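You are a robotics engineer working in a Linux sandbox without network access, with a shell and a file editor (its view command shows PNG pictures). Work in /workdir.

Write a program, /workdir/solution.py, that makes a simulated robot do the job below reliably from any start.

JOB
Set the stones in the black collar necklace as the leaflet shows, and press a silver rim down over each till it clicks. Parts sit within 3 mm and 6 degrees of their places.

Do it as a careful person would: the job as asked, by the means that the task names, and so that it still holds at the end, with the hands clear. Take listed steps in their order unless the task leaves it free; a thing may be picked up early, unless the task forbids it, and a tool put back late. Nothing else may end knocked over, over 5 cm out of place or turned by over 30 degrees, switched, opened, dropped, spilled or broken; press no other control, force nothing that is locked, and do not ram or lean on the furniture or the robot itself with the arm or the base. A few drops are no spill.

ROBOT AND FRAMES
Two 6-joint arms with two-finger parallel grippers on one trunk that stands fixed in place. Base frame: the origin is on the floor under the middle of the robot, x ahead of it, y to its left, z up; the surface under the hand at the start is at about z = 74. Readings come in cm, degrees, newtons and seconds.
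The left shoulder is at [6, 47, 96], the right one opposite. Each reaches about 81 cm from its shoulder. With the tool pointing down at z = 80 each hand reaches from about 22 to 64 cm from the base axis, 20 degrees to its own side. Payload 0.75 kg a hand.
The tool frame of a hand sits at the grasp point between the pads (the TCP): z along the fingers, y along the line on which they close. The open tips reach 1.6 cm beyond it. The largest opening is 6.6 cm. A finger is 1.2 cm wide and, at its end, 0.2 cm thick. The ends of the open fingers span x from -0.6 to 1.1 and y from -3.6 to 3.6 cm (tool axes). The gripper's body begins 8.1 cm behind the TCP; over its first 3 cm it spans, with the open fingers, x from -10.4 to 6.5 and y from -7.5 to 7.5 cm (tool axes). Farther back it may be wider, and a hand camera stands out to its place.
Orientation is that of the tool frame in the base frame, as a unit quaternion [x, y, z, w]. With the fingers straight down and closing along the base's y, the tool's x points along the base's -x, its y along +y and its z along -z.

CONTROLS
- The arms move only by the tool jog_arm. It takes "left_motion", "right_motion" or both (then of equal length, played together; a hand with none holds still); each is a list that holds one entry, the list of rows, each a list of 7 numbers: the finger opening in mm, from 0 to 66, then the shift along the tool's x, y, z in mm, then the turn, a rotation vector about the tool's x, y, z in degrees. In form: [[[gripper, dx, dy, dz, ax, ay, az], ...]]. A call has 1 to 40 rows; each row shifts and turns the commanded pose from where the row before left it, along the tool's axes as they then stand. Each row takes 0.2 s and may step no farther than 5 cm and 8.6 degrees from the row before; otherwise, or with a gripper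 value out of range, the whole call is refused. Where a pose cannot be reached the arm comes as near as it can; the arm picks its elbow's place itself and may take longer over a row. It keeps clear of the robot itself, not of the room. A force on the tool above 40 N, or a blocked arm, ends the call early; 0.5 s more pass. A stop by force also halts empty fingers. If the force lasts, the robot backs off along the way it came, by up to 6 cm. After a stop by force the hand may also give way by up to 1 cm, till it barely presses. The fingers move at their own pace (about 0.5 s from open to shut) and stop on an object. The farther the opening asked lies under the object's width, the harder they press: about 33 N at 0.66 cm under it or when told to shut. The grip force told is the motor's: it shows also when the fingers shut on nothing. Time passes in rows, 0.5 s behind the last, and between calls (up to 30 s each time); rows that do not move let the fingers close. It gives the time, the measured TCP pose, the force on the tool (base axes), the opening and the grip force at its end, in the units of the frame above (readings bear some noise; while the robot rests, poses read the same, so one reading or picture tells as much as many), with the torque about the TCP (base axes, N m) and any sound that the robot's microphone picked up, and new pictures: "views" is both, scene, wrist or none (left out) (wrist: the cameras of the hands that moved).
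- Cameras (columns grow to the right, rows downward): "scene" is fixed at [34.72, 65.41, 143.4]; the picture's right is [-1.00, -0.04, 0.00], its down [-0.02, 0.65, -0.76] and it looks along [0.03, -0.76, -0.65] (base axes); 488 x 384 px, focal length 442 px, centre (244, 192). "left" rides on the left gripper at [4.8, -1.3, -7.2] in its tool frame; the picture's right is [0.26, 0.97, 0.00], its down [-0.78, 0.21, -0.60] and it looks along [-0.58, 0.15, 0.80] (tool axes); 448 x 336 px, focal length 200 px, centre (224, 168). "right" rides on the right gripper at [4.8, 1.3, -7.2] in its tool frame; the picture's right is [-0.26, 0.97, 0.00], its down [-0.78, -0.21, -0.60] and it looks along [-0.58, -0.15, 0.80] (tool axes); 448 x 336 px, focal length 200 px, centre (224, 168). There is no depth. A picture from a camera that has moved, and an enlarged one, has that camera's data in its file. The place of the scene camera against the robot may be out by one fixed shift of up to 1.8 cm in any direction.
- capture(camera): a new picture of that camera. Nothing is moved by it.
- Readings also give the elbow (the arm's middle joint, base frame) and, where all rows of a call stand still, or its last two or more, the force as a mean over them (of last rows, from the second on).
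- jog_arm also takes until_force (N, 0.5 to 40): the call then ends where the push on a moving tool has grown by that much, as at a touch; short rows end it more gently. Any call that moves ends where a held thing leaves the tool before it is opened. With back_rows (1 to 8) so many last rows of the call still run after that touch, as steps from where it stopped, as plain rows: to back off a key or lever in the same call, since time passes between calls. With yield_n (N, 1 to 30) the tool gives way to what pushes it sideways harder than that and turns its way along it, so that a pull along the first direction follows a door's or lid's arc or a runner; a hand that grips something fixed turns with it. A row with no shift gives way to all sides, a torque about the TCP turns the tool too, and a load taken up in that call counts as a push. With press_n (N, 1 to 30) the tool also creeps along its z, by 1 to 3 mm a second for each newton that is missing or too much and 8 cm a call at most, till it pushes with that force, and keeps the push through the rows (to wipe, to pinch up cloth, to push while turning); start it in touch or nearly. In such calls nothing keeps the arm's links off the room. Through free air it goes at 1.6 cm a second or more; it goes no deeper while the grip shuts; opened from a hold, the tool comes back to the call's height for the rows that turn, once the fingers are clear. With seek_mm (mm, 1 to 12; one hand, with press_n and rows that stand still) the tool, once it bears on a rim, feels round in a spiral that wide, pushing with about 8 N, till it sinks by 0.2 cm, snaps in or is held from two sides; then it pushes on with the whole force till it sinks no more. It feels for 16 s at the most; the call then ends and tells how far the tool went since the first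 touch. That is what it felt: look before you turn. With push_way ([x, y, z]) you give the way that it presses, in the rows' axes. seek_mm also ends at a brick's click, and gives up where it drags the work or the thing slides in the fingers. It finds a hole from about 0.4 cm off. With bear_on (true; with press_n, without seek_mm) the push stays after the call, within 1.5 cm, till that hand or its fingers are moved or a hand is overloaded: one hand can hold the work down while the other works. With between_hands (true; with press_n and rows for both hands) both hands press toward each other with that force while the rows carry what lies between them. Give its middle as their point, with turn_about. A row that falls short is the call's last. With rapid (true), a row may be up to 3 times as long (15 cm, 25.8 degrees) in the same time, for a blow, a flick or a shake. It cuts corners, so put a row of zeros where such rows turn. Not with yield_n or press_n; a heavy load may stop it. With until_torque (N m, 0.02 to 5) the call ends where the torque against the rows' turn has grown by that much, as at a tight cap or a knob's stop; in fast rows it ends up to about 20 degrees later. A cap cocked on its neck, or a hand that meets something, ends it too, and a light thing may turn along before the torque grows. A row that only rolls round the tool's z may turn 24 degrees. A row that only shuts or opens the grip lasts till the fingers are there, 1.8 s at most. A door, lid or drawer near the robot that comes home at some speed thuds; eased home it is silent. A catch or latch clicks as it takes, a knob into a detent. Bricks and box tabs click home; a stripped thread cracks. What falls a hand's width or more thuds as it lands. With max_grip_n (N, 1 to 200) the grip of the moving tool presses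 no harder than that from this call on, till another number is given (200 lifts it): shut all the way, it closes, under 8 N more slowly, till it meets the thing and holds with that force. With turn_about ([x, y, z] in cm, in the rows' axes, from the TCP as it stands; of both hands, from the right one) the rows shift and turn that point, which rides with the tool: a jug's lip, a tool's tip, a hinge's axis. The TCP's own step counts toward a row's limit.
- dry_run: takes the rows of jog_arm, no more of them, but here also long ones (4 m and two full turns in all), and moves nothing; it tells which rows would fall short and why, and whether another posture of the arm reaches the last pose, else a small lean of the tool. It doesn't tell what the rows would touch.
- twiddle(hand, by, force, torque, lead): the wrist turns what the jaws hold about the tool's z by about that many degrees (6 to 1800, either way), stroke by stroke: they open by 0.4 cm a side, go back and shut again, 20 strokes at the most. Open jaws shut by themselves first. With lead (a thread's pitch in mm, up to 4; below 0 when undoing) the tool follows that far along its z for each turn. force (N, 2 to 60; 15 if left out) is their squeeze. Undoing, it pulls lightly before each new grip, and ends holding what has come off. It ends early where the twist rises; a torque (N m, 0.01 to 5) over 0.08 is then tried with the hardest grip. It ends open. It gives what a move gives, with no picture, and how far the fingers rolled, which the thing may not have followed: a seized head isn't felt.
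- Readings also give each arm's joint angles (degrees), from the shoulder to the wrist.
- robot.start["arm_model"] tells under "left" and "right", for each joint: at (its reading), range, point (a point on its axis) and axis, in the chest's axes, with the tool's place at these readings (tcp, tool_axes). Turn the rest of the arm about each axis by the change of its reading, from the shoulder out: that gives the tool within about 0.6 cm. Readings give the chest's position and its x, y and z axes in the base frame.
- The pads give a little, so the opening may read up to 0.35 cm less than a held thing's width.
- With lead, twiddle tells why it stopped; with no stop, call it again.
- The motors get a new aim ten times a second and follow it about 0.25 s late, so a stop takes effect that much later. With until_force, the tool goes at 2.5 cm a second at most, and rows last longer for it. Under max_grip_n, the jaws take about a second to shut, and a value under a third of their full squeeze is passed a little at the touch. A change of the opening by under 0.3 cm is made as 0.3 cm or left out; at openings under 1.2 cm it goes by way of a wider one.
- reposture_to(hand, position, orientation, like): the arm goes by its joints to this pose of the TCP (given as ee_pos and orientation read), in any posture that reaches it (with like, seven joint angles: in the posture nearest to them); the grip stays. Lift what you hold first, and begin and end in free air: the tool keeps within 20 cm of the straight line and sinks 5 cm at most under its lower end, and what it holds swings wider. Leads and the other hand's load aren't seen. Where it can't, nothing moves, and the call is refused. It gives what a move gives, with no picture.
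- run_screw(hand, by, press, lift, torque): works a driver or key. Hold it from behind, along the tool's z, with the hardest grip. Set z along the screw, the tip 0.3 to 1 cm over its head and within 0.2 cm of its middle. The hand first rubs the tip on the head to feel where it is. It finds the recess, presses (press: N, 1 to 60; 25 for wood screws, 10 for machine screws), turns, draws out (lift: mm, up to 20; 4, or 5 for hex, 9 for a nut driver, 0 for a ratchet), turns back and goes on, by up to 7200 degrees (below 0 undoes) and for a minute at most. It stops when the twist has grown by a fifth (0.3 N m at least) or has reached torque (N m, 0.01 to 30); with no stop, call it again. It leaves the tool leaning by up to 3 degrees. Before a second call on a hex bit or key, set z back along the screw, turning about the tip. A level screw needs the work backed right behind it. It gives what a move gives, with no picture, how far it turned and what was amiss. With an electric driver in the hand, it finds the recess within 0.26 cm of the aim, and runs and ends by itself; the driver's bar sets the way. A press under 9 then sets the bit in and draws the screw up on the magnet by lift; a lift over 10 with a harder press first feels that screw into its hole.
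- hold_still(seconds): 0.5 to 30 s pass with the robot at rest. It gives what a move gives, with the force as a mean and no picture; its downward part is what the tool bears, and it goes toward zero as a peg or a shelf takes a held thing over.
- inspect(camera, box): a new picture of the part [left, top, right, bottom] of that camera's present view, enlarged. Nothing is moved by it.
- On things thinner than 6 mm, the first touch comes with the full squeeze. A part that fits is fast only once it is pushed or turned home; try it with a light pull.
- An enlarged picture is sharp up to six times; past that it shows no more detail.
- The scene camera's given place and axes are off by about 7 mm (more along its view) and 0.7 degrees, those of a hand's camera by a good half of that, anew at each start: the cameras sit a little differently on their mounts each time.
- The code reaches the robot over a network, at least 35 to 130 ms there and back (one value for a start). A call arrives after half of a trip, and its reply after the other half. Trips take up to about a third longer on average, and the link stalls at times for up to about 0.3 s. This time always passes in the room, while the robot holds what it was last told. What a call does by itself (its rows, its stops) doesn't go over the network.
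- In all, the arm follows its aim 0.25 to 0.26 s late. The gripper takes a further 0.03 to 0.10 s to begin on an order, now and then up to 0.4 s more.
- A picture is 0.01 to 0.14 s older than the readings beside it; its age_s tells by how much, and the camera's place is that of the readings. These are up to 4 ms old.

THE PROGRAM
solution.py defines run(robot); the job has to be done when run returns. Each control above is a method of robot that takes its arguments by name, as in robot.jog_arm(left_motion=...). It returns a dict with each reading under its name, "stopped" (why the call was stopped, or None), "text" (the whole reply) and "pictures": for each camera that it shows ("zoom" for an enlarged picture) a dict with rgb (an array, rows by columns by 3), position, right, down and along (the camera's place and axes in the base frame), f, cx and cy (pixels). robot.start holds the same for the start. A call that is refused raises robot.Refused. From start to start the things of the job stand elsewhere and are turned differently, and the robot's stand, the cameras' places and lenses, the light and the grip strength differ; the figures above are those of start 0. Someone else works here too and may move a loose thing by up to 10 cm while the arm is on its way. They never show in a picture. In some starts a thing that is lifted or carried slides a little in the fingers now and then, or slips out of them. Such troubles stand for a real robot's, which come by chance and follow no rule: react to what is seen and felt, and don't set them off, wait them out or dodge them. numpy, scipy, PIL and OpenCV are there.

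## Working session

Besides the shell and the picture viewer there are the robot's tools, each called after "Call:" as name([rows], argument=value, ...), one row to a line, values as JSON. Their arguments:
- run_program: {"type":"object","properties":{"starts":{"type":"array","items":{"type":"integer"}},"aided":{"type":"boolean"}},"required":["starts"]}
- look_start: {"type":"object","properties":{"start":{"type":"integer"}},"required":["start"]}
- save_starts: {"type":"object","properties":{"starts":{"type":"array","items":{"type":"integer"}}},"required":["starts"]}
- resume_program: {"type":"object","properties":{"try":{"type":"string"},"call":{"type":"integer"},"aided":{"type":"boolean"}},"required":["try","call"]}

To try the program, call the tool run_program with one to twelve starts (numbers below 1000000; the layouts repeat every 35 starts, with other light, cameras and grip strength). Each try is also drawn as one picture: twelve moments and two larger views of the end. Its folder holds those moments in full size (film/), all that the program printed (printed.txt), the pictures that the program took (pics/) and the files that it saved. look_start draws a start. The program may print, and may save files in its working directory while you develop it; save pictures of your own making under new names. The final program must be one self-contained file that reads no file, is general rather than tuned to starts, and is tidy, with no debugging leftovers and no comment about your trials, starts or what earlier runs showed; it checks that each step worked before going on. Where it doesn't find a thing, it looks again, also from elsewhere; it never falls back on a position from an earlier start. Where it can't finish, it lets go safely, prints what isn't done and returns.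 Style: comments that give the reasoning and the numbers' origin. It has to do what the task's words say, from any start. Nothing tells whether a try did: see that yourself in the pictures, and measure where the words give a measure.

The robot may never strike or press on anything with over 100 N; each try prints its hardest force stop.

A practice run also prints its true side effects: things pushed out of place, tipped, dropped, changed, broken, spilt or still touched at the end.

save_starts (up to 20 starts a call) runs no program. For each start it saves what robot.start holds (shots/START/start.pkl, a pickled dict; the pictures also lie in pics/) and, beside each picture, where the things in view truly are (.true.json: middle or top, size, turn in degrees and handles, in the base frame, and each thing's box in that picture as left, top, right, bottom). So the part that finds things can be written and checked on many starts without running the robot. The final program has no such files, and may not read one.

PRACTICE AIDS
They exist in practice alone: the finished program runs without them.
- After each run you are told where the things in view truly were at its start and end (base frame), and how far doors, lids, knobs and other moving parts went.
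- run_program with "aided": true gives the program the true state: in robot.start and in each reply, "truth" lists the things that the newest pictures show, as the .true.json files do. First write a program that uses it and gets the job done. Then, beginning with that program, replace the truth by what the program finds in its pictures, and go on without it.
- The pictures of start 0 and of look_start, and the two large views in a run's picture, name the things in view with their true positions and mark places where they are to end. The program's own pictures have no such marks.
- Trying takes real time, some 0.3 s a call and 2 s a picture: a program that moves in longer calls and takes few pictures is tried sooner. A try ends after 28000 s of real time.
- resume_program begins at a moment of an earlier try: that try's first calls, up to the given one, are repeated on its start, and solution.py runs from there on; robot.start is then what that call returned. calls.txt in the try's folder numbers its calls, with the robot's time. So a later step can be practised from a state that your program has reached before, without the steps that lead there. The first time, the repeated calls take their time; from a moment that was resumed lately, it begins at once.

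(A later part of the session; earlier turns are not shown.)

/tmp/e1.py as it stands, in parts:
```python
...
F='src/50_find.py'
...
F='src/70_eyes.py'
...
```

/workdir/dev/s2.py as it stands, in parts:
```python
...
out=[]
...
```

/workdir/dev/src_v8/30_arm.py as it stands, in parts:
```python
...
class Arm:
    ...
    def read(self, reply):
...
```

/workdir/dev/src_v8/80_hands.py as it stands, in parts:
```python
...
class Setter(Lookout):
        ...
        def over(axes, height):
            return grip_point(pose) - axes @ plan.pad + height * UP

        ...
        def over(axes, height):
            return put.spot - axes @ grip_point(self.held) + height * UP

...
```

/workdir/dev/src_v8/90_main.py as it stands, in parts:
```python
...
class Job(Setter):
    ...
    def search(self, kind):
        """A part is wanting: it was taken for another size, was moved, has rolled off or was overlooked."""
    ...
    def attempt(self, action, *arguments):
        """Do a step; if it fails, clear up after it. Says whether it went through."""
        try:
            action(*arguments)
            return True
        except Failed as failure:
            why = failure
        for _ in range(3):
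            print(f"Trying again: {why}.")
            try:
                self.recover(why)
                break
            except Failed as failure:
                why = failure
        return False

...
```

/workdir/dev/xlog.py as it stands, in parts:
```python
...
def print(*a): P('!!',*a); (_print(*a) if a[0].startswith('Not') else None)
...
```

```bash
cd /workdir/dev; cat src/50_find.py
```

```text
# ---------------------------------------------------------------- finding the parts
def refit(picture, kind, pose, reach, spread):
    """The part's pose in a close picture, when it lies within reach (cm) of this one."""
    def outline_at(at):
        return kind.outline(at, picture.pose[0])

    scale, sight = picture.scale(pose[0]), unit(pose[0] - picture.pose[0])
    guesses = [(pose[0] + depth * spread[2] * sight, pose[1]) for depth in (-1, 0, 1)]
    guess = picture.best_slide(outline_at, guesses, reach, max(2, int(.05 * scale)))
    return align(picture, outline_at, guess, spread, np.maximum(np.array([.12, .09, .06, .045, .03, .03]) * scale, 1.5))


def filled_collar(room):
    """The collar's outline with the rims that lie on it, and the middle of the top and the radius of each part there."""
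    pieces, posts = [COLLAR], []
    for part in room.parts:
        if part.cup:
            height = SHOULDER_HEIGHT if part.kind.hue else RIM_HEIGHT + RESTING * (not part.fast)
            top = on_collar(part.cup.angle, CUP_CIRCLE, CUP_FLOOR + height)
            posts.append((top, part.kind.radius))
            # Over the outer cups the fingers hide nearly all else.
            pieces += [circle(top, STONE_RADII[part.kind.size] + edge, .25) for edge in (-.15, .375) if not part.kind.hue]
    return joined(pieces), posts


def track_collar(arm, room, picture):
    """The collar as this picture shows it to this arm."""
    outline, posts = filled_collar(room)
    eye = room.local(picture.pose[0])
    for top, radius in posts:
        points = outline[0]
        # Where the sight line from each point passes the post, from its foot to a little over its top.
        shares = np.linspace(0, 1, 4)[:, None, None] * (top[2] + .1 - points[:, 2:]) / (eye[2] - points[:, 2:])
        apart = np.linalg.norm((points + shares * (eye - points) - top)[..., :2], axis=2).min(0)
        outline = only(outline, (apart > radius + .08) | (points[:, 2] > top[2] - .01))
    scale = picture.scale(room.collar[0])
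    guess = picture.best_slide(lambda pose: placed(outline, pose), [room.collar], 1, 2)
    return align(picture, lambda pose: placed(outline, pose), guess,
                 2 * arm.doubt(room.collar[0]) + np.diag([.1, .1, .1, .1, .1, .3]) ** 2, (.2 * scale, .12 * scale, 3, 2, 2), room.collar)


def directions(tilts, spacing):
    """Unit vectors with these tilts from upright, about that many degrees apart all round."""
    return np.vstack([turn(2, np.linspace(0, 360, max(round(360 * np.sin(np.radians(tilt)) / spacing), 1), endpoint=False))
                      @ turn(1, tilt)[:, 2] for tilt in tilts])


def resting(room, kind, ray_from, point, axis):
    """The pose of a part with this axis that is seen at the point, when it lies on what is under it."""
    tilt = angle_between(axis, UP)
    if 12 < tilt < 70 and abs(room.beside_board(point)) < kind.radius + .5:
        z = room.board_top + .1  # it leans on the board's edge
    else:
        z = room.ground(point) + kind.rest_height(tilt) + (kind.height / 2 - GRIP_HEIGHT) * axis[2]
    middle = ray_from + (point - ray_from) * (z - ray_from[2]) / (point[2] - ray_from[2])
    return middle - axis * kind.height / 2, axes_along(axis)


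def merit(fit):
    """Outline that lies on edges speaks for a fit, and the rest against it; but faint edges are often missed."""
    return fit.matched - .4 * fit.length


def identify(pictures, room, kinds, point, axes, reach, count):
    """Which of the kinds lies near the point, and how. So many unlike guesses are fitted; gives (kind, a fit for each
    picture) for each, the best first."""
    if abs(room.beside_board(point)) < 3:
        # A part that leans on the board's edge is tilted square to it.
        leaning = turn(1, np.r_[15:66:5, -160:-114:9])[:, :, 2] @ axes_along(UP, room.off_board(point)).T
        axes = np.vstack([axes, leaning[leaning[:, 2] > axes[:, 2].min() - .01]])
    tried = []
    for kind in kinds:
        merits, poses = zip(*[picture.slide(lambda pose: kind.outline(pose, picture.pose[0]),
                                            [resting(room, kind, picture.pose[0], point, axis) for axis in axes],
                                            reach, max(1, round(.08 * picture.scale(point)))) for picture in pictures])
        for axis, total, *found in zip(axes, sum(merits), *poses):
            # A long outline gathers more by chance.
            length = sum(kind.outline(pose, picture.pose[0])[2].sum() for picture, pose in zip(pictures, found))
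            tried.append((total - .2 * length, kind, axis, found))
    best = []
    for _, kind, axis, poses in sorted(tried, key=lambda entry: -entry[0]):
        if len(best) < count and all(kind is not other or angle_between(axis, theirs) > 22 for other, theirs, _ in best):
            best.append((kind, axis, [resting(room, kind, picture.pose[0], pose[0] + axis * kind.height / 2, axis)
                                      for picture, pose in zip(pictures, poses)]))
    return sorted([(kind, settle(pictures, kind, poses)) for kind, _, poses in best], key=lambda entry: -sum(map(merit, entry[1])))


def settle(pictures, kind, poses):
    """Fit a part in several pictures. They share its axis, but each has its own error of some mm in the place."""
    start, spread = poses, np.array([.3, .3, .3, 8, 8, 8])
    for reach in (.16, .12, .09, .06, .04, .03):
        fits = [align(picture, lambda at: kind.outline(at, picture.pose[0]), pose, spread,
                      [max(reach * picture.scale(pose[0]), 1.5)], (first[0], pose[1]))
                for picture, pose, first in zip(pictures, poses, start)]
        weights = [np.linalg.inv(np.linalg.inv(fit.information + np.diag(1 / spread ** 2))[3:, 3:] + np.eye(3)) for fit in fits]
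        turns = [weight @ twist_between(poses[0], fit.pose)[3:] for weight, fit in zip(weights, fits)]
        axes = rotation(np.linalg.solve(sum(weights), sum(turns))) @ poses[0][1]
        poses = [(fit.pose[0] + (fit.pose[1] - axes)[:, 2] * kind.height / 2, axes) for fit in fits]
    return [Fit(pose, fit.information, fit.length, fit.matched) for pose, fit in zip(poses, fits)]


WOOD = np.array([1.16, 1, .78])  # red, green and blue of the table and the board in white light
SURE = 4.5          # a rim with this merit in the survey is one; corners and shadows stay under it, and so do a few rims
FAINT = 9           # a stone's tint is over 12 even in the hand's shadow; an empty cup's is under 6
SURVEY_SCALE = 12   # pixels to the cm in the levelled picture, about what the camera gives from the survey's height


def balanced(picture):
    """The picture without its colour cast, which is told by the wood that fills most of it."""
    pixels = picture.smooth[::4, ::4].reshape(-1, 3)
    wood = pixels[(pixels.mean(1) > 50) & (pixels[:, 0] > 1.1 * pixels[:, 2])]
    gains = np.clip(WOOD / np.median(wood / wood[:, 1:2], 0), .88, 1.12) if len(wood) > 200 else 1
    return (picture.rgb * gains).astype(np.float32)


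def tint_of(picture, kind):
    """How strongly each pixel has a stone's colour: in full within 11 degrees of its hue, not at all from 44 on."""
    phases = np.radians(2 * kind.hue - np.array([0, 120, 240], np.float32))
    rgb = cv2.GaussianBlur(balanced(picture), (0, 0), .8)
    along, across = rgb @ np.cos(phases), abs(rgb @ np.sin(phases))
    return along - 1.3 * np.maximum(across - .2 * along, 0)


def framed(picture, kind, pose):
    """Whether a rim in this pose has its stone's colour in the middle and not on its face. By their edges alone,
    a bare stone and its cup would pass for a rim."""
    tint, radius = tint_of(picture, STONES[kind.size]), STONE_RADII[kind.size]
    middle, face = (lookup(tint, picture.project(placed(circle(RIM_HEIGHT * UP, r, .05), pose)[0])[None])
                    for r in (radius / 2, radius))
    # A bare stone's colour covers over 0.3 of that circle, give or take the fit's error; a rim leaves under 0.1.
    return np.median(middle) > FAINT and np.mean(face > max(.35 * np.median(middle), FAINT)) < .15


def colour_miss(picture, kind, pose, rimmed=False):
    """How far (cm) the middle of a stone's colour lies from where this pose has it; infinite if it isn't there.
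    Unlike its edges, the colour can't be mixed up with the cup's wall."""
    tint = tint_of(picture, kind)
    lip, radius = (RIM_HEIGHT, kind.radius - LEDGE) if rimmed else (CUP_TOP - CUP_FLOOR, kind.radius)
    rings = np.vstack([circle([0, 0, max(z, lip)], min(r, radius) + .01, .1)[0] for r, z in kind.profile])
    hull = cv2.convexHull(np.round(picture.project(rings @ pose[1].T + pose[0]) * 16).astype(np.int32))
    expected, scale = cv2.fillConvexPoly(np.zeros_like(picture.free), hull, 1, shift=4), picture.scale(pose[0])
    near = cv2.distanceTransform(1 - expected, cv2.DIST_L2, 3) < .7 * scale
    expected = expected * picture.free > 0
    if expected.sum() < (radius * scale) ** 2 or np.median(tint[expected]) < FAINT:
        return np.inf
    seen = (tint > max(.35 * np.median(tint[expected]), 7)) & near & (picture.free > 0)
    return np.linalg.norm(np.argwhere(seen).mean(0) - np.argwhere(expected).mean(0)) / scale


def colour_masks(picture, kinds):
    """Where the picture has each stone's colour."""
    hue, saturation, value = np.moveaxis(cv2.cvtColor(balanced(picture) / 255, cv2.COLOR_RGB2HSV), -1, 0)
    for kind in kinds:
        # The wood's own hue lies between red and yellow, so those two have to be strong to count.
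        strength, width = (.6, 6) if kind.hue < 30 else (.26, 13)
        yield (abs((hue / 2 - kind.hue + 90) % 180 - 90) <= width) & (saturation > strength) & (value > .1)


def narrowed(picture, kind, point):
    """For a stone, only edges near its colour count: the board's side looks much like a stone on its edge.
    Shade and glare take up to 0.35 cm off the colour."""
    if not kind.hue:
        return picture
    off_colour = 1 - cv2.medianBlur(next(colour_masks(picture, [kind])).astype(np.uint8), 5)
    return picture.heeding((cv2.distanceTransform(off_colour, cv2.DIST_L2, 3) < .35 * picture.scale(point)).astype(np.uint8))


def glints(picture, kind, pose):
    """Whether a lamp is mirrored in the face that a stone turns to the camera. Such a spot stands out by over 120 on
    a dome and by under 50 on a base. The wall mirrors a streak either way up, so it is left out."""
    radius, domed = kind.radius - .25, (picture.pose[0] - pose[0]) @ pose[1][:, 2] > 0
    rings = ((SHOULDER_HEIGHT, radius), (kind.height, radius / 2)) if domed else ((0, radius),)
    pixels = picture.project(placed(joined(circle(z * UP, r, .1) for z, r in rings), pose)[0])
    face = cv2.fillConvexPoly(np.zeros_like(picture.free), cv2.convexHull(pixels.round().astype(np.int32)), 1)
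    spots = cv2.morphologyEx(picture.smooth.min(2), cv2.MORPH_TOPHAT, np.ones((2 * int(.2 * picture.scale(pose[0])) + 1,) * 2))
    return (spots * face).max() > 80


def ring_spots(level):
    """Pixels round which edges run on all sides, as round a rim. Grain and the board's edge run one way only."""
    n = int(1.9 * SURVEY_SCALE)
    y, x = np.mgrid[-n:n + 1, -n:n + 1] / SURVEY_SCALE
    radius, angle, field = np.hypot(x, y) + 1e-9, 2 * np.arctan2(y, x), level.field(1).astype(np.float32)
    sides = []
    for side in np.arange(4) * np.pi / 2:
        weights = ((radius > .5) & (radius < 1.8)) / radius * np.maximum(np.cos(angle - side), 0) ** 2
        sides.append(sum(cv2.filter2D(field[..., i], -1, weights * wave(angle)) for i, wave in enumerate((np.cos, np.sin)))
                     / weights.sum())
    roundness = np.min(sides, 0)
    return np.argwhere((roundness == cv2.dilate(roundness, np.ones((n + 9, n + 9)))) & (roundness > .05))[:, ::-1]


def spot_parts(picture, room, middle, handled):
    """The parts that a picture from high up shows whole. Once parts have been handled, one may also lie on the collar
    or stand on its edge."""
    level = picture.levelled(middle, 22, SURVEY_SCALE)
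    spots = []
    for kind, mask in zip(STONES + SPARES, colour_masks(level, STONES + SPARES)):
        _, _, stats, pixels = cv2.connectedComponentsWithStats(cv2.morphologyEx(mask * level.free, cv2.MORPH_OPEN, np.ones((3, 3))))
        share = stats[:, cv2.CC_STAT_AREA] / (np.pi * (kind.radius * SURVEY_SCALE) ** 2)
        spots += [([kind], pixel) for pixel in pixels[(share > .3) & (share < 2.2)]]
    spots += [(RIMS, pixel) for pixel in ring_spots(level)
              if all(np.linalg.norm(pixel - stone) > 2 * SURVEY_SCALE for _, stone in spots)]
    parts = []
    for kinds, pixel in spots:
        point = level.at_height(pixel, middle[2])
        if not room.on_table(point) or (room.beside_collar(point) < .5 and not handled) \
                or not picture.shows(circle(point, 1, 1)[0]).all():
            continue
        # A rim on its edge looks much like the board's edge, or like what shows between the table and the stand.
        by_board, by_stand = abs(room.beside_board(point)) < 2.5, point[0] < STAND_FRONT + 6
        on_edge = kinds is not RIMS or (handled and not by_board and not by_stand)
        tilts = [0, 180] + [20, 35, 50] * int(by_board) + [90] * int(on_edge)
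        kind, (fit,) = identify([picture], room, kinds, point, directions(tilts, 25), .7, 4)[0]
        if merit(fit) > (0 if kind.hue else SURE if by_stand else 1.5):
            parts.append(Part(kind, fit.pose, merit(fit)))
    return parts


def recognise(pictures, room, kinds, point):
    """The part in two close pictures: its kind, its fits, and their lead in merit over any other kind or pose."""
    guesses = identify(pictures, room, kinds, point, directions(range(0, 181, 15), 15), 1.8, 12)
    # Either way up a stone has much the same outline, but only its dome glints: the hand may shade one view, not both.
    domed = np.zeros(3)
    if kinds[0].hue:
        shines = np.array([glints(picture, kinds[0], fit.pose) for picture, fit in zip(pictures, guesses[0][1])])
        domed = (2 * shines - 1.1 * (not shines.any())) @ unit([picture.pose[0] - point for picture in pictures])

    def worth(guess):
        one, other = (fit.pose for fit in guess[1])
        # The arm's errors part the two places by up to 0.7 cm.
        return sum(map(merit, guess[1])) + domed @ one[1][:, 2] - 3 * max(np.linalg.norm(one[0] - other[0]) - .7, 0)

    kind, fits = best = max(guesses, key=worth)
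    rivals = [worth(guess) for guess in guesses
              if guess[0] is not kind or angle_between(guess[1][0].pose[1][:, 2], fits[0].pose[1][:, 2]) > 25]
    return kind, fits, worth(best) - max(rivals, default=0)


def crossing(pictures, points):
    """The point nearest to the sight lines from the pictures' cameras through these points."""
    across = [np.eye(3) - np.outer(*[unit(point - picture.pose[0])] * 2) for picture, point in zip(pictures, points)]
    return np.linalg.solve(sum(across) + 1e-3 * np.eye(3), sum(m @ point for m, point in zip(across, points)) + 1e-3 * points[0])
```

```bash
cd /workdir/runs; ls | sed 's/_start.*//' | uniq -c | tail -22 | tr '\n' ' '; echo; for d in 03[3-9]_* 04[0-9]_*; do [ -f $d/out.txt ] && grep -H -E "rim doesn't sit right" $d/out.txt | sed 's/out.txt//; s/Trying again: //'; done
```

```text
      6 027      12 028      12 029       1 030       1 031       1 032       1 033       1 034      12 035       1 036       1 037       1 038      12 039       1 041      12 042       6 043       1 044       1 045       1 046       1 047       1 048      12 049 
035_start37/:1059 !! the tiny rim doesn't sit right.
035_start48/: 900 !! the small rim doesn't sit right.
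035_start65/: 498 !! the large rim doesn't sit right.
039_start107/: 921 !! the small rim doesn't sit right.
039_start107/:1234 !! the tiny rim doesn't sit right.
042_start117/:1133 !! the tiny rim doesn't sit right.
048_start121/:1043 FAILED the tiny rim doesn't sit right
049_start133/:1099 !! the tiny rim doesn't sit right.
049_start134/: 916 !! the tiny rim doesn't sit right.
```

```bash
cd /workdir/dev; cat > gstat.py <<'E'
# statistics of gripped rim placements: outcome against tipgap, slant, line-up offsets
import sys,glob,re,numpy as np
rows=[]
for r in sys.argv[1:]:
  for f in sorted(glob.glob(f'/workdir/runs/{r}_start*/out.txt')):
    L=open(f).read().split('\n'); plan=gap=over=None
    for i,l in enumerate(L):
        if ' PLAN ' in l: plan=l
        if 'lifted' in l or 'HOLD slid True' in l:
            m=re.search(r'tipgap (-?[\d.]+)',l); gap=float(m[1]) if m else gap
        if ' over ' in l: over=l
        if 'press grip' in l:
            size=re.search(r'PLAN (\w+)',plan)[1]; sl=float(re.search(r'slant (-?\d+)',plan)[1]); arm=re.search(r'(left|right)',plan)[1]; cup=re.search(r'cup (\S+)',plan)[1]
            o=[float(x) for x in re.findall(r'-?\d+\.?\d*',over.split('[')[-1])]
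            s=next((x for x in L[i:i+4] if 'refit sits' in x),None)
            d=[float(x) for x in re.findall(r'-?\d+\.?\d*',s.split('[')[-1])] if s else [9,9,9,9]
            z=re.findall(r'z(-?[\d.]+),xy([\d.]+),F(\d+)/(\d+)',l)
            rows.append((f.split('/')[3],int(l[:4]),size,arm,cup,sl,gap,o,d,'True' in l.split('3:')[0],z))
for size in 'large medium small tiny'.split():
    R=[r for r in rows if r[2]==size]; off=np.array([np.hypot(*r[8][:2]) for r in R])
    print(size,len(R),'snap',sum(r[9] for r in R),'off>.31:',(off>.31).sum(),'pct',np.percentile(off,[25,50,75,90]).round(2))
for r in rows:
    if np.hypot(*r[8][:2])>.25: print(*r)
E
python3 gstat.py 036 037 038 039 040 042 043 049
```

```text
large 41 snap 1 off>.31: 0 pct [0.03 0.06 0.1  0.13]
medium 82 snap 3 off>.31: 0 pct [0.03 0.04 0.07 0.09]
small 83 snap 7 off>.31: 2 pct [0.04 0.05 0.07 0.09]
tiny 85 snap 15 off>.31: 5 pct [0.02 0.05 0.07 0.13]
036_start48 827 small left 51.45 33.0 0.14 [0.04, -0.06, 0.87] [9, 9, 9, 9] False [('-0.29', '0.18', '9', '8'), ('-0.44', '0.27', '4', '14'), ('-0.46', '0.27', '8', '19'), ('-0.44', '0.26', '11', '9')]
039_start107 920 small right -51.45 27.0 0.31 [-0.05, -0.02, 0.77] [0.06, 0.38, 0.22, 1.8] False [('-0.00', '0.06', '6', '6'), ('-0.02', '0.04', '5', '12'), ('-0.04', '0.04', '1', '9')]
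039_start107 1232 tiny right -73.95 27.0 0.25 [-0.02, -0.04, 0.76] [-0.01, 0.35, 0.19, 4.7] False [('-0.05', '0.09', '10', '6'), ('-0.05', '0.11', '5', '11'), ('-0.06', '0.16', '3', '7')]
042_start120 1080 tiny left 73.95 -3.0 0.25 [-0.0, -0.01, 0.76] [0.29, 0.06, 0.22, 3.9] False [('-0.08', '0.09', '11', '9'), ('-0.16', '0.09', '4', '11'), ('-0.16', '0.09', '2', '9')]
049_start133 1097 tiny right -73.95 36.0 0.08 [0.02, 0.06, 0.76] [0.26, 0.3, 0.13, 0.9] False [('-0.02', '0.04', '1', '8'), ('-0.09', '0.03', '9', '10'), ('-0.10', '0.07', '4', '9')]
049_start133 1154 tiny right -73.95 39.0 0.43 [0.0, -0.06, 0.94] [9, 9, 9, 9] False [('-0.03', '0.03', '1', '8'), ('-0.48', '0.26', '4', '11'), ('-0.47', '0.25', '15', '9')]
049_start133 1214 tiny right -73.95 36.0 0.07 [0.06, -0.01, 1.0] [0.18, 0.36, 0.22, 3.8] False [('-0.02', '0.02', '9', '9'), ('-0.12', '0.14', '11', '14'), ('-0.12', '0.15', '9', '10')]
049_start134 914 tiny left 73.95 30.0 0.11 [-0.01, -0.06, 0.79] [0.3, -0.19, 0.21, 0.8] False [('-0.01', '0.01', '17', '8'), ('-0.10', '0.08', '6', '11'), ('-0.09', '0.09', '16', '7')]
```

```bash
cd /workdir/runs/049_start133; ls; sed -n '712,730p' calls.txt | cut -c1-260; cat ../../dev/src/35_room.py | sed -n 1,110p
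```

```text
calls.txt
film
film.png
log.pkl
out.txt
pics
printed.txt
solution.py
states.pkl
712 1078.4 s inspect
713 1079.9 s jog_arm
714 1080.0 s inspect
715 1081.1 s jog_arm
716 1081.2 s inspect
717 1082.7 s jog_arm
718 1084.3 s jog_arm
719 1086.2 s jog_arm
720 1087.8 s jog_arm
721 1089.7 s jog_arm
722 1090.9 s jog_arm
723 1092.1 s jog_arm
724 1093.8 s jog_arm
725 1095.6 s jog_arm
726 1097.4 s jog_arm
727 1097.6 s inspect
728 1099.3 s jog_arm
729 1099.5 s inspect
730 1100.9 s jog_arm
# ---------------------------------------------------------------- what stands where, and room for the hand
TABLE_GUESS = 74.                   # the table's height as the task gives it
STAND_FRONT, STAND_TOP = 18., 83.3  # the robot's own stand
CLUTTER = 52.   # from this far beside the collar on, jars and the like stand on the table, up to 10 cm tall
TALLEST = 2.4   # cm over the board: a large rim on its edge beside it, or any part lying on it, is no higher
COLLAR_RADIUS, BOARD_BACK = 10., BOARD_MIDDLE[0] + BOARD_HALF[0]


@dataclass(eq=False)
class Cup:
    size: int
    angle: float

    def pose(self, collar, z=CUP_FLOOR):
        return compose(collar, (on_collar(self.angle, CUP_CIRCLE, z), np.eye(3)))


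@dataclass(eq=False)
class Part:
    kind: Kind
    pose: tuple
    merit: float = 0        # of its fit in the survey; infinite once it has been seen from near
    examined: bool = False  # whether its kind and pose come from a close look
    cup: Cup = None         # once it lies in its cup, or on it
    fast: bool = False      # whether a rim has clicked
    tries: int = 0          # how often it has been gone for since it was last lifted
    looks: int = 0          # close looks in a row that left doubt
    stances: list = field(default_factory=list)  # the tool axes that it has been taken or pressed with where it lies

    @property
    def axis(self):
        return self.pose[1][:, 2]

    @property
    def middle(self):
        return self.pose[0] + self.axis * self.kind.height / 2

    @property
    def tilt(self):
        return angle_between(self.axis, UP)


def hand_points(opening):
    """Points on the fingers and on the low edges of the gripper's body, in the tool frame."""
    points = []
    for side in (1, -1):
        for back in (0, .3, .6, 1, 1.5, 2.2, 3.2, 4.5, 6):
            inner_back, outer_back, inner_front, outer_front = finger_section(side, opening, back)
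            points += [inner_back, inner_front, *np.linspace(outer_back, outer_front, 4)]
    rails = (-10.4, -9.6), (-10.4, -8.1), (-8.9, -8.1), (5, -8.1), (6.5, -8.1), (6.5, -9.6)
    points += [[x, y, z] for x, z in rails for y in np.linspace(-7.5, 7.5, 11)]
    return np.array(points + [[x, y, -16] for x in (-10.4, 9) for y in (-7.5, 7.5)])


# The corners of the open fingers' ends, of the body's front and of the body with the camera farther back.
CORNERS = np.array([[x, y, z] for xs, width, z in (((-.2, .9), 3.6, TIP_Z), ((-10.4, 6.5), 7.5, -8.1), ((-10.4, 9), 7.5, -16))
                    for x in xs for y in (width, -width)])
NO_LOAD = np.zeros((0, 3))


def above(across, up):
    """Distance to a thing that reaches down to the table, from the distances to its side and to its top."""
    return np.where((across > 0) & (up > 0), np.hypot(across, up), np.maximum(across, up))


def off_stand(points):
    return above(points[..., 0] - STAND_FRONT, points[..., 2] - STAND_TOP)


class Room:
    def __init__(self, collar):
        self.collar = collar
        self.leaflet = BOARD_BACK + 1  # its foot, in the collar's frame: 2 to 6 cm behind the board
        self.parts = []
        self.load = NO_LOAD  # points round the part that is carried, in the tool frame
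        self.cups = [Cup(size, angle) for size, a in enumerate(CUP_ANGLES) for angle in sorted({a, -a})]

    @property
    def board_top(self):
        return self.collar[0][2]

    def local(self, points):
        return (points - self.collar[0]) @ self.collar[1]

    def beside_board(self, points):
        """Distance from the board's edge, below zero on the board."""
        return (abs(self.local(points)[..., :2] - BOARD_MIDDLE) - BOARD_HALF).max(-1)

    def off_board(self, point):
        """The way out over the board's nearest edge."""
        way = self.local(point)[:2] - BOARD_MIDDLE
        edge = np.argmax(abs(way) - BOARD_HALF)
        return np.sign(way[edge]) * self.collar[1][:, edge]

    def beside_collar(self, points):
        return np.linalg.norm(self.local(points)[..., :2], axis=-1) - COLLAR_RADIUS

    def ground(self, point):
        """The height of what a part lies on whose middle is there."""
        if self.beside_collar(point) < 0:
            return self.board_top + PLATE_TOP
        # Right at the board's edge, the middle's height helps to tell.
        return self.board_top - BOARD_THICK * (self.beside_board(point) + np.clip((self.board_top - point[2]) / 2, -.3, .3) > .4)

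    def cup_near(self, point, reach):
        """The cup whose axis passes within reach of the point, or None."""
        return next((cup for cup in self.cups if np.linalg.norm((cup.pose(self.collar)[0] - point)[:2]) < reach), None)

    def rimmed(self, cup):
        return any(part.cup is cup and not part.kind.hue for part in self.parts)
```

```bash
cd /workdir/dev; sed -n 110,257p src/35_room.py; cat src/40_calibrate.py
```

```text
        return any(part.cup is cup and not part.kind.hue for part in self.parts)

    def on_table(self, points):
        """Whether points lie on the table's free part, between the robot's stand and the leaflet."""
        x, y, _ = np.moveaxis(self.local(points), -1, 0)
        return (points[..., 0] > STAND_FRONT + 1) & (abs(y) < CLUTTER) & (x < BOARD_BACK + np.where(abs(y) < 24, 5.5, 10))

    def move_collar(self, seen):
        """The board is loose and creeps under a push; what lies on it goes along."""
        collar = np.r_[seen[0][:2], self.board_top], turn(2, rotation_vector(seen[1])[2])
        for part in self.parts:
            if self.beside_board(part.middle) < .4:
                part.pose = compose(collar, relative(self.collar, part.pose))
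        self.collar = collar

    def furniture(self, points):
        """Distance from the stand, the clutter and the leaflet, which leans back by 28 degrees; a lamp hangs to its left."""
        x, y, z = np.moveaxis(self.local(points), -1, 0)
        leaflet = self.leaflet + np.where(y < 25, .46 * (z + BOARD_THICK), 4) - x
        return np.min([leaflet, above(CLUTTER - abs(y), z - 10), off_stand(points) - 1], 0)

    def posts(self, without=()):
        """Everything on the table and the board as upright cylinders: x, y, top and radius."""
        posts = [(*self.collar[0] + DISC_TOP * UP, COLLAR_RADIUS)]
        posts += [(*cup.pose(self.collar, CUP_TOP)[0], STONE_RADII[cup.size] + CUP_WALL)
                  for cup in self.cups if cup not in without]
        for part in self.parts:
            if part in without or part.cup in without:
                continue
            kind = part.kind
            if part.cup and kind.hue:
                posts += [(*part.pose[0] + SHOULDER_HEIGHT * UP, kind.radius),
                          (*part.pose[0] + kind.height * UP, kind.radius - LEDGE - .1)]
            else:
                # Only a part that is home is known to the mm.
                hull = kind.hull(part.pose, 0 if part.cup else .25)
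                posts.append((*part.middle[:2], hull[:, 2].max(), np.linalg.norm((hull - part.middle)[:, :2], axis=1).max()))
        return np.array(posts)

    def gaps(self, points, posts):
        """Distance of points from the nearest of the posts and the furniture."""
        gaps = self.furniture(points)
        low = points[..., 2] < self.board_top + 5
        near = points[low]
        gap = above(np.linalg.norm(near[:, None, :2] - posts[:, :2], axis=2) - posts[:, 3], near[:, 2:] - posts[:, 2])
        gaps[low] = np.minimum(gaps[low], gap.min(1))
        return gaps

    def headroom(self, poses):
        """How far the open hand and its load stay from the furniture and above all that lies about."""
        points = poses[0][..., None, :] + np.vstack([CORNERS, self.load]) @ np.swapaxes(poses[1], -1, -2)
        return np.minimum(self.furniture(points), points[..., 2] - self.board_top - TALLEST).min(-1)


def strain(q):
    """How awkward a posture is; infinite where the arm can't take it or follows its aim badly."""
    _, shoulder, elbow, forearm, wrist, roll = np.moveaxis(q, -1, 0)
    with np.errstate(invalid="ignore"):
        # Nearly stretched, or with the wrist nearly straight, small steps of the hand need large ones of the joints.
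        fine = (shoulder < 67) & (elbow > 34) & (elbow < 165) & (abs(forearm) < 100) & (wrist > 18) & (wrist < 120) \
            & (abs(roll) < 168)
    cost = (np.maximum(60 - elbow, 0) / 11) ** 2 + (np.maximum(35 - wrist, 0) / 12) ** 2 + (forearm / 70) ** 2 \
        + (np.maximum(abs(roll) - 150, 0) / 20) ** 2 + (np.maximum(elbow - 140, 0) / 15) ** 2
    return np.where(fine, cost, np.inf)


def effort(q, other):
    """About the seconds that the arm takes between two postures."""
    return (abs(q - other) * [1.5, 1.5, 1.5, 1, 1, 1]).max(-1) / 40


def route(arm, room, start, goal):
    """Joint angles along a free way on which the TCP goes straight if it can, or None."""
    q = np.linspace(start, goal, 21)
    position, axes = forward(arm.side, q + arm.offsets)
    line = np.linspace(position[0], position[-1], 21)
    need = min(room.headroom((position[[0, -1]], axes[[0, -1]])).min() - .3, 1)
    # On the way the hand may be a cm lower than it is told, so a low way is arched.
    least = min(.25 * np.linalg.norm(line[-1, :2] - line[0, :2]), max(2.5 - need, 0))
    for share, arch in ((1, least), (1, 3), (.5, 3), (0, 3), (.5, 6), (0, 6), (0, 10), (1, 0), (0, 0)):
        way = position + share * (line - position) + arch * np.sin(np.linspace(0, np.pi, 21))[:, None] * UP
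        path = arm.joints_for((way, axes)) if share or arch else q
        with np.errstate(invalid="ignore"):
            smooth = abs(np.diff(path, axis=0)).max() < 25 and path[:, 2].min() > min(start[2], goal[2], 32) - 1 \
                and (path > Q_MIN + 2).all() and (path < Q_MAX - 2).all() and path[:, 4].min() > min(start[4], goal[4], 12) - 1
        if smooth and room.headroom((way, axes)).min() > need:
            # Rows of at most 3.5 cm and 7.5 degrees.
            turns = np.linalg.norm(rotation_vector(np.swapaxes(axes[:-1], 1, 2) @ axes[1:]), axis=1)
            rows = np.r_[0, np.cumsum(np.maximum(np.linalg.norm(np.diff(way, axis=0), axis=1) / 3.5, turns / 7.5) + 1e-6)]
            at = np.linspace(0, rows[-1], int(np.ceil(rows[-1])) + 1)[1:]
            return np.stack([np.interp(at, rows, column) for column in path.T], 1)
    return None


def drawn_in(q, share):
    """The posture on the way to one with the hand 20 cm up, well away from everything, and not swung round."""
    return q + share * (np.r_[q[0], 5, 105, q[3], 60, q[5]] - q)


def way_to(arm, room, goal):
    """A free way to these joint angles, or None; where there is no direct one, the arm swings round drawn in."""
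    for share in (0, .3, .6, 1) if np.isfinite(goal).all() else ():
        stops = [arm.q, drawn_in(arm.q, share), drawn_in(goal, share), goal] if share else [arm.q, goal]
        legs = [route(arm, room, a, b) for a, b in zip(stops, stops[1:])]
        if all(leg is not None for leg in legs):
            return np.vstack(legs)
    return None


def travel(arm, room, pose):
    rise(arm, room, .3)
    path = way_to(arm, room, arm.joints_for(pose))
    if path is None:
        raise Failed("no free way")
    arm.follow(path)


def rise(arm, room, clearance=1.):
    """Straight up till the hand is over all that lies about; at full stretch also a little toward the shoulder."""
    for _ in range(3):
        position, axes = arm.pose
        height = room.board_top + TALLEST + clearance - (position + np.vstack([CORNERS, room.load]) @ axes.T)[:, 2].min()
        if height < .4:
            return
        inward = unit((SHOULDER[arm.side] - position) * [1, 1, 0])
        for slant in (0, .2, .5, 1):
            path = arm.joints_for((position + np.outer([.3, .6, 1], (height + .3) * (UP + slant * inward)), axes))
            if np.isfinite(path).all() and (path[:, 2] > 25).all():
                arm.follow(path)
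                break


# In the hand camera's picture, this ray (column 224, row 70) passes well over the fingertips.
CLEAR_RAY = unit([0, -.49, 1])


def views(arm, room, point, distance):
    """Postures from which the camera sees a point at that distance: joints, sight lines and strain."""
    heading, lean = (grid.ravel() for grid in np.meshgrid(np.arange(0, 360, 12), np.arange(-54, 43, 6)))
    axes = tool_axes(heading, lean)
    sight = axes @ arm.mount[1] @ CLEAR_RAY
    position = point - distance * sight - axes @ arm.mount[0]
    q = arm.joints_for((position, axes))
    # The stand mustn't hide the point, nor the 2 cm round it.
    in_view = off_stand(point - np.linspace(0, distance, 12)[:, None, None] * sight).min(0) > min(2, off_stand(point) - .1)
    cost = np.where(in_view & (room.headroom((position, axes)) > 1 + distance / 12), strain(q), np.inf)
    good = np.isfinite(cost)
    return q[good], sight[good], cost[good]
# ---------------------------------------------------------------- calibration
def finger_outline(opening):
    """The edges that the camera sees against the table: the fingers' ends and the two edges that run back."""
    pieces = []
    for side in (1, -1):
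        inner_back, _, inner_front, outer_front = finger_section(side, opening, 0)
        far = finger_section(side, opening, 2)
        pieces.append(polyline([far[0], inner_back, inner_front, outer_front, far[3]], .08))
    return joined(pieces)


def fit_mount(arm):
    """Correct the camera's place on the hand by where it sees the fingertips; says whether it found them."""
    tips = compose(arm.pose, (TIP_Z * UP, np.eye(3)))[0]
    picture = arm.look(tips, 3.6, margin=0)
    outline = finger_outline(arm.width)
    position, axes = picture.tool
    # The told place is out by about 0.4 cm across the view and by more along it; this covers five times that.
    guesses = [(position + depth * picture.pose[1][:, 2], axes) for depth in np.arange(-3, 3.1, .2)]
    guess = picture.best_slide(lambda pose: placed(outline, pose), guesses, 2, 3)
    fit = align(picture, lambda pose: placed(outline, pose), guess, [1, 1, 1, .4, .4, .4], (8, 5, 3, 2, 2))
    if fit.matched < .75 * fit.length or fit.length < 6:
        return False
    arm.mount = relative(fit.pose, picture.pose)
    return True


def collar_at(pose):
    return placed(COLLAR, pose)


def search_collar(picture, middle, reach, turns):
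    """The collar in a picture, within reach of a point and turned by one of these angles, or None."""
    level = picture.levelled(middle, reach + 11, 8)
    guesses = [(middle + height * UP, turn(2, angle)) for angle in turns for height in (-1, 0, 1)]
    scale = picture.scale(middle)
    merits, guesses = level.slide(collar_at, guesses, reach, 2)
    fits = [align(picture, collar_at, guesses[i], [1, 1, 1, 4, 4, 4], (.5 * scale, .4 * scale, .25 * scale, .15 * scale, 3, 2, 2))
            for i in np.argsort(-merits)[:3]]
    best = max(fits, key=lambda fit: fit.matched)
    return best if best.matched > max(.6 * best.length, 20) else None


def calibrate(arms, room, sightings):
    """Find the joints' offsets and the collar's pose that explain all sightings (arm, picture, fit) best."""
    seen = []
    for arm, picture, fit, doubt in sightings:
        weights = np.linalg.cholesky(np.linalg.inv(np.linalg.inv(fit.information) + doubt)).T
        seen.append((arms.index(arm), picture.q, relative(picture.pose, fit.pose), weights))
    offsets = [arm.offsets for arm in arms]

    def misses(x):
        collar = x[:3], turn(2, x[3])
        # The task gives the table's height, and says that the wrist is out by degrees and the rest by less.
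        out = [[(x[2] - TABLE_GUESS - BOARD_THICK) / .3], x[4:] / np.tile([1, 1, 1, 3, 3, 3], len(arms))]
        for i, q, in_camera, weights in seen:
            camera = compose(forward(arms[i].side, q + x[4 + 6 * i:10 + 6 * i]), arms[i].mount)
            out.append(weights @ twist_between(compose(camera, in_camera), collar))
        return np.concatenate(out)

    first = np.r_[room.collar[0], rotation_vector(room.collar[1])[2], *offsets]
    x = least_squares(misses, first, loss="soft_l1", f_scale=2, max_nfev=12).x
    room.collar = x[:3], turn(2, x[3])
    for i, arm in enumerate(arms):
        arm.offsets = x[4 + 6 * i:10 + 6 * i]
```

```bash
cd /workdir/dev; cat src/60_plan.py
```

```text
# ---------------------------------------------------------------- choosing a grasp
# The fingers always close level and across the part's axis. A grasp then has one angle of its own, its slant:
# the lean that the tool has when the part in it is level.
TIP_GAP = .25                   # the fingertips stay this far over the part's base, so that it can enter its cup
LEAN_RANGE = -56, 46            # beyond these the gripper's body is lower than the fingertips' ground
ON_EDGE = 93                    # a part is top-heavy: from under 87 degrees it rocks over, from over 99 it falls
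HEADINGS = np.arange(0, 360, 7.5)
DETOUR = 14                     # the cost of laying a part down and taking it up again


def wrapped(degrees):
    return (degrees + 180) % 360 - 180


def slant_of(axis_in_tool):
    return np.degrees(np.arctan2(axis_in_tool[..., 0], -axis_in_tool[..., 2]))


def pad_point(limits):
    """Where the grip point goes in the tool frame: as far inside the pads as it can while, for each (lean, depth)
    of the limits, the fingertips reach no more than the depth below it."""
    x, back = (grid.ravel() for grid in np.meshgrid(np.arange(-.2, .9, .02), np.arange(0, .7, .02)))
    inside = np.min([back, x - TIP_BACK + SLOPE_BACK * back, TIP_FRONT + SLOPE_FRONT * back - x], 0)
    worth = np.minimum(inside, .45) - .05 * (abs(x - .35) + back)
    for lean, depth in limits:
        sine, cosine = np.sin(np.radians(lean)), np.cos(np.radians(lean))
        worth -= 10 * np.maximum(back * cosine + np.maximum((x - TIP_BACK) * sine, (x - TIP_FRONT) * sine) - depth, 0)
    best = worth.argmax()
    return np.array([x[best], 0, TIP_Z - back[best]])


def flop(arm, q):
    """Near 1 where the hand's weight doesn't hold the wrist to one side of its play, so that it may swing unseen."""
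    elbow, wrist, tcp, axes = links(arm.side, q)
    moment = np.cross(tcp + axes @ [-2, 0, -10] - wrist, UP)
    forearm = unit(wrist - elbow)
    about = np.stack([forearm, unit(np.cross(forearm, axes[..., 2]))])
    return np.exp(-((about * moment).sum(-1) / .8) ** 2).sum(0)


def stance_cost(arm, room, poses, opening, posts, beside_board=False):
    """What speaks against having the tool in each of these poses; infinite where it can't be."""
    q = arm.joints_for(poses)
    cost = strain(q)
    good = np.flatnonzero(np.isfinite(cost))
    if len(good):
        local = hand_points(opening)
        body = local[:, 2] < -8
        points = poses[0][good, None] + local @ np.swapaxes(poses[1][good], 1, 2)
        gaps, height = room.gaps(points, posts), points[..., 2] - room.board_top
        board = above(room.beside_board(points), height)
        fingers = np.minimum(gaps, board if beside_board else np.inf)[:, ~body].min(1)
        hand = np.min([gaps, board, height + BOARD_THICK], 0)[:, body].min(1)
        cost[good] += np.where((fingers > -.2) & (hand > .15), 0, np.inf) + .7 * flop(arm, q[good]) \
            + 6 * np.exp(-np.maximum(fingers, -.2) / .15) + np.exp(-np.maximum(fingers, 0) / .6) \
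            + 5 * np.exp(-np.maximum(hand, 0) / .5)
    return cost


def repeats(axes, part):
    """What has failed is better not done the same way again: a cost for each earlier stance within 22 degrees."""
    return sum(3 * (np.einsum("nij,ij->n", axes, before) > 2.85) for before in part.stances)


@dataclass
class Put:
    cost: float
    axes: np.ndarray
    spot: np.ndarray = None  # where the grip point is to be; None for the part's cup
    tilt: float = 0


@dataclass
class Plan:
    cost: float
    arm: Arm
    axes: np.ndarray
    pad: np.ndarray
    opening: float


class Planner:
    """Finds how a part can be brought to a cup, or a step nearer to it."""

    def __init__(self, arms, room, part, cup):
        self.arms, self.room, self.part, self.cup, self.kind = arms, room, part, cup, part.kind
        self.lies_in = room.cup_near(part.pose[0], 1)
        self.posts = room.posts([part, self.lies_in] if self.lies_in else [part])
        self.posts_at_cup = room.posts([part, cup])
        self.spots = {}
        # What setting the part costs at best, and the arms that come near that.
        costs = [min(self.into_cup(arm, slant, pad_point([(slant, GRIP_HEIGHT - TIP_GAP)])).cost for slant in range(-36, 39, 6))
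                 for arm in arms]
        self.least = min(costs)
        self.takers = [arm for arm, cost in zip(arms, costs) if cost <= self.least + 4]

    def into_cup(self, arm, slant, pad):
        if not -40 <= slant <= 40:
            return Put(np.inf, None)
        axes = tool_axes(HEADINGS, slant)
        point = grip_point(self.cup.pose(self.room.collar))
        cost = stance_cost(arm, self.room, (point - axes @ pad, axes), 2 * self.kind.radius + .3, self.posts_at_cup)
        # From about 22 degrees of lean the camera sees the cup best.
        return Put(cost.min() + ((slant - 22) / 30) ** 2, axes[cost.argmin()])

    def free_spots(self, arm, takers):
        """A few places with nothing near, in easy reach of this arm and of one of those that take the part on."""
        if (arm, takers) not in self.spots:
            room = self.room
            grid = np.array([[x, y, 0.] for x in range(28, 58, 2) for y in range(-36, 37, 2)])
            room_round = np.min([(np.linalg.norm(grid[:, None, :2] - self.posts[:, :2], axis=2) - self.posts[:, 3]).min(1),
                                 abs(room.beside_board(grid)) + .5], 0)

            def stretch(hand):
                return (np.maximum(abs(np.linalg.norm((grid - SHOULDER[hand.side])[:, :2], axis=1) - 46) - 5, 0) / 5) ** 2

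            cost = stretch(arm) + np.min([stretch(taker) for taker in takers], 0) + 60 * np.exp(-room_round / 1.1) \
                + .02 * np.linalg.norm((grid - self.part.middle)[:, :2], axis=1) + .1 * np.maximum(32 - grid[:, 0], 0)
            spots = self.spots[arm, takers] = []
            for _ in range(3):
                best = grid[cost.argmin()]
                spots.append((cost.min(), best + room.ground(best) * UP))
                cost = np.where(np.linalg.norm(grid - best, axis=1) < 7, np.inf, cost)
        return self.spots[arm, takers]

    def onto_table(self, arm, slant, pad):
        """Lay the part flat, or nearly so that it drops flat. Where the tool can't lean far enough for that, as with
        a part that lay upside down, stand it on its edge: that leaves a quarter turn for the next grasp."""
        best = Put(np.inf, None)
        tilts = [tilt for size in (0, 10, 20, ON_EDGE, ON_EDGE + 4) for tilt in {size, -size}
                 if LEAN_RANGE[0] <= wrapped(slant + tilt) <= LEAN_RANGE[1]]
        for tilt in [tilt for tilt in tilts if abs(tilt) < 45] or tilts:
            lean, on_edge = wrapped(slant + tilt), abs(tilt) > 45
            axes = tool_axes(HEADINGS, lean)
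            for spot_cost, spot in self.free_spots(arm, (arm,) if on_edge else tuple(self.takers)):
                point = spot + self.kind.rest_height(tilt) * UP
                cost = spot_cost + stance_cost(arm, self.room, (point - axes @ pad, axes), 2 * self.kind.radius + 1.2, self.posts)
                if on_edge:
                    # The next grasp comes from the side of the part's top.
                    again = tool_axes(HEADINGS + 180 * (tilt < 0), 36)
                    cost += DETOUR + abs(tilt) - ON_EDGE + stance_cost(arm, self.room, (point - again @ pad, again), 2 * self.kind.radius + 1.2, self.posts)
                else:
                    cost += (tilt / 10) ** 2
                if DETOUR + cost.min() < best.cost:
                    best = Put(DETOUR + cost.min(), axes[cost.argmin()], point, tilt)
        return best

    def grasps(self):
        """The ways to take the part as it lies, each with its slant."""
        part, kind, room = self.part, self.kind, self.room
        level = abs(part.axis[2]) > .96
        azimuth = np.degrees(np.arctan2(part.axis[1], part.axis[0]))
        point = grip_point(part.pose)
        depth = kind.rest_height(part.tilt) - TIP_GAP + .05 * (part.tilt > 90)
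        if self.lies_in and kind.hue:
            # The fingers have to close over the cup's wall, or they take the collar.
            depth = np.clip(point[2] - room.board_top - CUP_TOP - .2, .03, depth)
        for headings in [HEADINGS] if level else [azimuth + back + np.array([-6, 0, 6]) for back in (0, 180)]:
            upright = part.axis @ tool_axes(headings, 0)
            for slant in range(-180, 180, 3):
                leans = wrapped(slant - slant_of(upright))
                lean = np.median(leans)
                if not LEAN_RANGE[0] <= lean <= LEAN_RANGE[1]:
                    continue
                # The fingertips keep off the ground here, and off it again when the part is level or on its edge.
                later = (slant, GRIP_HEIGHT - TIP_GAP) if LEAN_RANGE[0] - 20 <= slant <= LEAN_RANGE[1] + 20 else \
                    (slant - ON_EDGE * np.sign(slant), kind.radius - TIP_GAP)
                pad = pad_point([(lean, depth), later])
                axes = tool_axes(headings, leans)
                extra = (upright[:, 1] / .08) ** 2 + np.where((leans < LEAN_RANGE[0]) | (leans > LEAN_RANGE[1]), np.inf, 0)
                # From a low camera the part's distance is unsure, and caught off its middle it is squeezed out.
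                extra += repeats(axes, part) + (max(-lean - 15, 0) / 8) ** 2
                for arm in self.arms:
                    for spare in (1.2, .6):
                        opening = 2 * kind.radius + spare
                        cost = extra + (1.2 - spare) * 3 + stance_cost(arm, room, (point - axes @ pad, axes), opening, self.posts,
                                                                       level and room.beside_board(point) > .4)
                        if np.isfinite(cost.min()):
                            yield slant, Plan(cost.min(), arm, axes[cost.argmin()], pad, opening)
                        if cost.min() < 3 or not np.isfinite(strain(arm.joints_for((point - axes @ pad, axes)))).any():
                            break

    def best(self):
        """The grasp that is best together with what follows it, or None."""
        grasps = sorted(self.grasps(), key=lambda entry: entry[1].cost)
        least, best = np.inf, None
        for slant, plan in grasps:
            if plan.cost < least:
                total = plan.cost + self.into_cup(plan.arm, slant, plan.pad).cost
                least, best = (total, plan) if total < least else (least, best)
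        for slant, plan in grasps:
            if plan.cost + DETOUR + self.least < least:
                total = plan.cost + self.onto_table(plan.arm, slant, plan.pad).cost + self.least
                least, best = (total, plan) if total < least else (least, best)
        if best:
            best.cost = least
        return best


def pressing(arms, room, rim, arm_out):
    """How to press on a rim's top face with both fingertips, or None. The tool always leans a little, so that it is
    known which corner of the tips bears; but not much, since a leaning wrist gives way under the push."""
    radius, posts = STONE_RADII[rim.kind.size], room.posts([rim.cup])
    top = rim.cup.pose(room.collar, CUP_FLOOR + RIM_HEIGHT)[0]
    best = Plan(np.inf, None, None, None, 2 * radius + .12)  # the face runs from 0.15 within the radius to 0.35 beyond
    for arm in arms:
        for lean in (-15, -9, 9, 15, 21, 27, 33, 39):
            axes, corner = tool_axes(HEADINGS, lean), np.array([TIP_BACK if lean > 0 else TIP_FRONT, 0, TIP_Z])
            poses = top - axes @ corner, axes
            cost = stance_cost(arm, room, poses, best.opening, posts) + repeats(axes, rim) + (lean / 25) ** 2 + (lean < 0) \
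                + .3 * np.nan_to_num(effort(arm.joints_for(poses), arm.q)) + 1.5 * (arm is not arm_out)
            if cost.min() < best.cost:
                best = Plan(cost.min(), arm, axes[cost.argmin()], corner, best.opening)
    return best if best.arm else None
```

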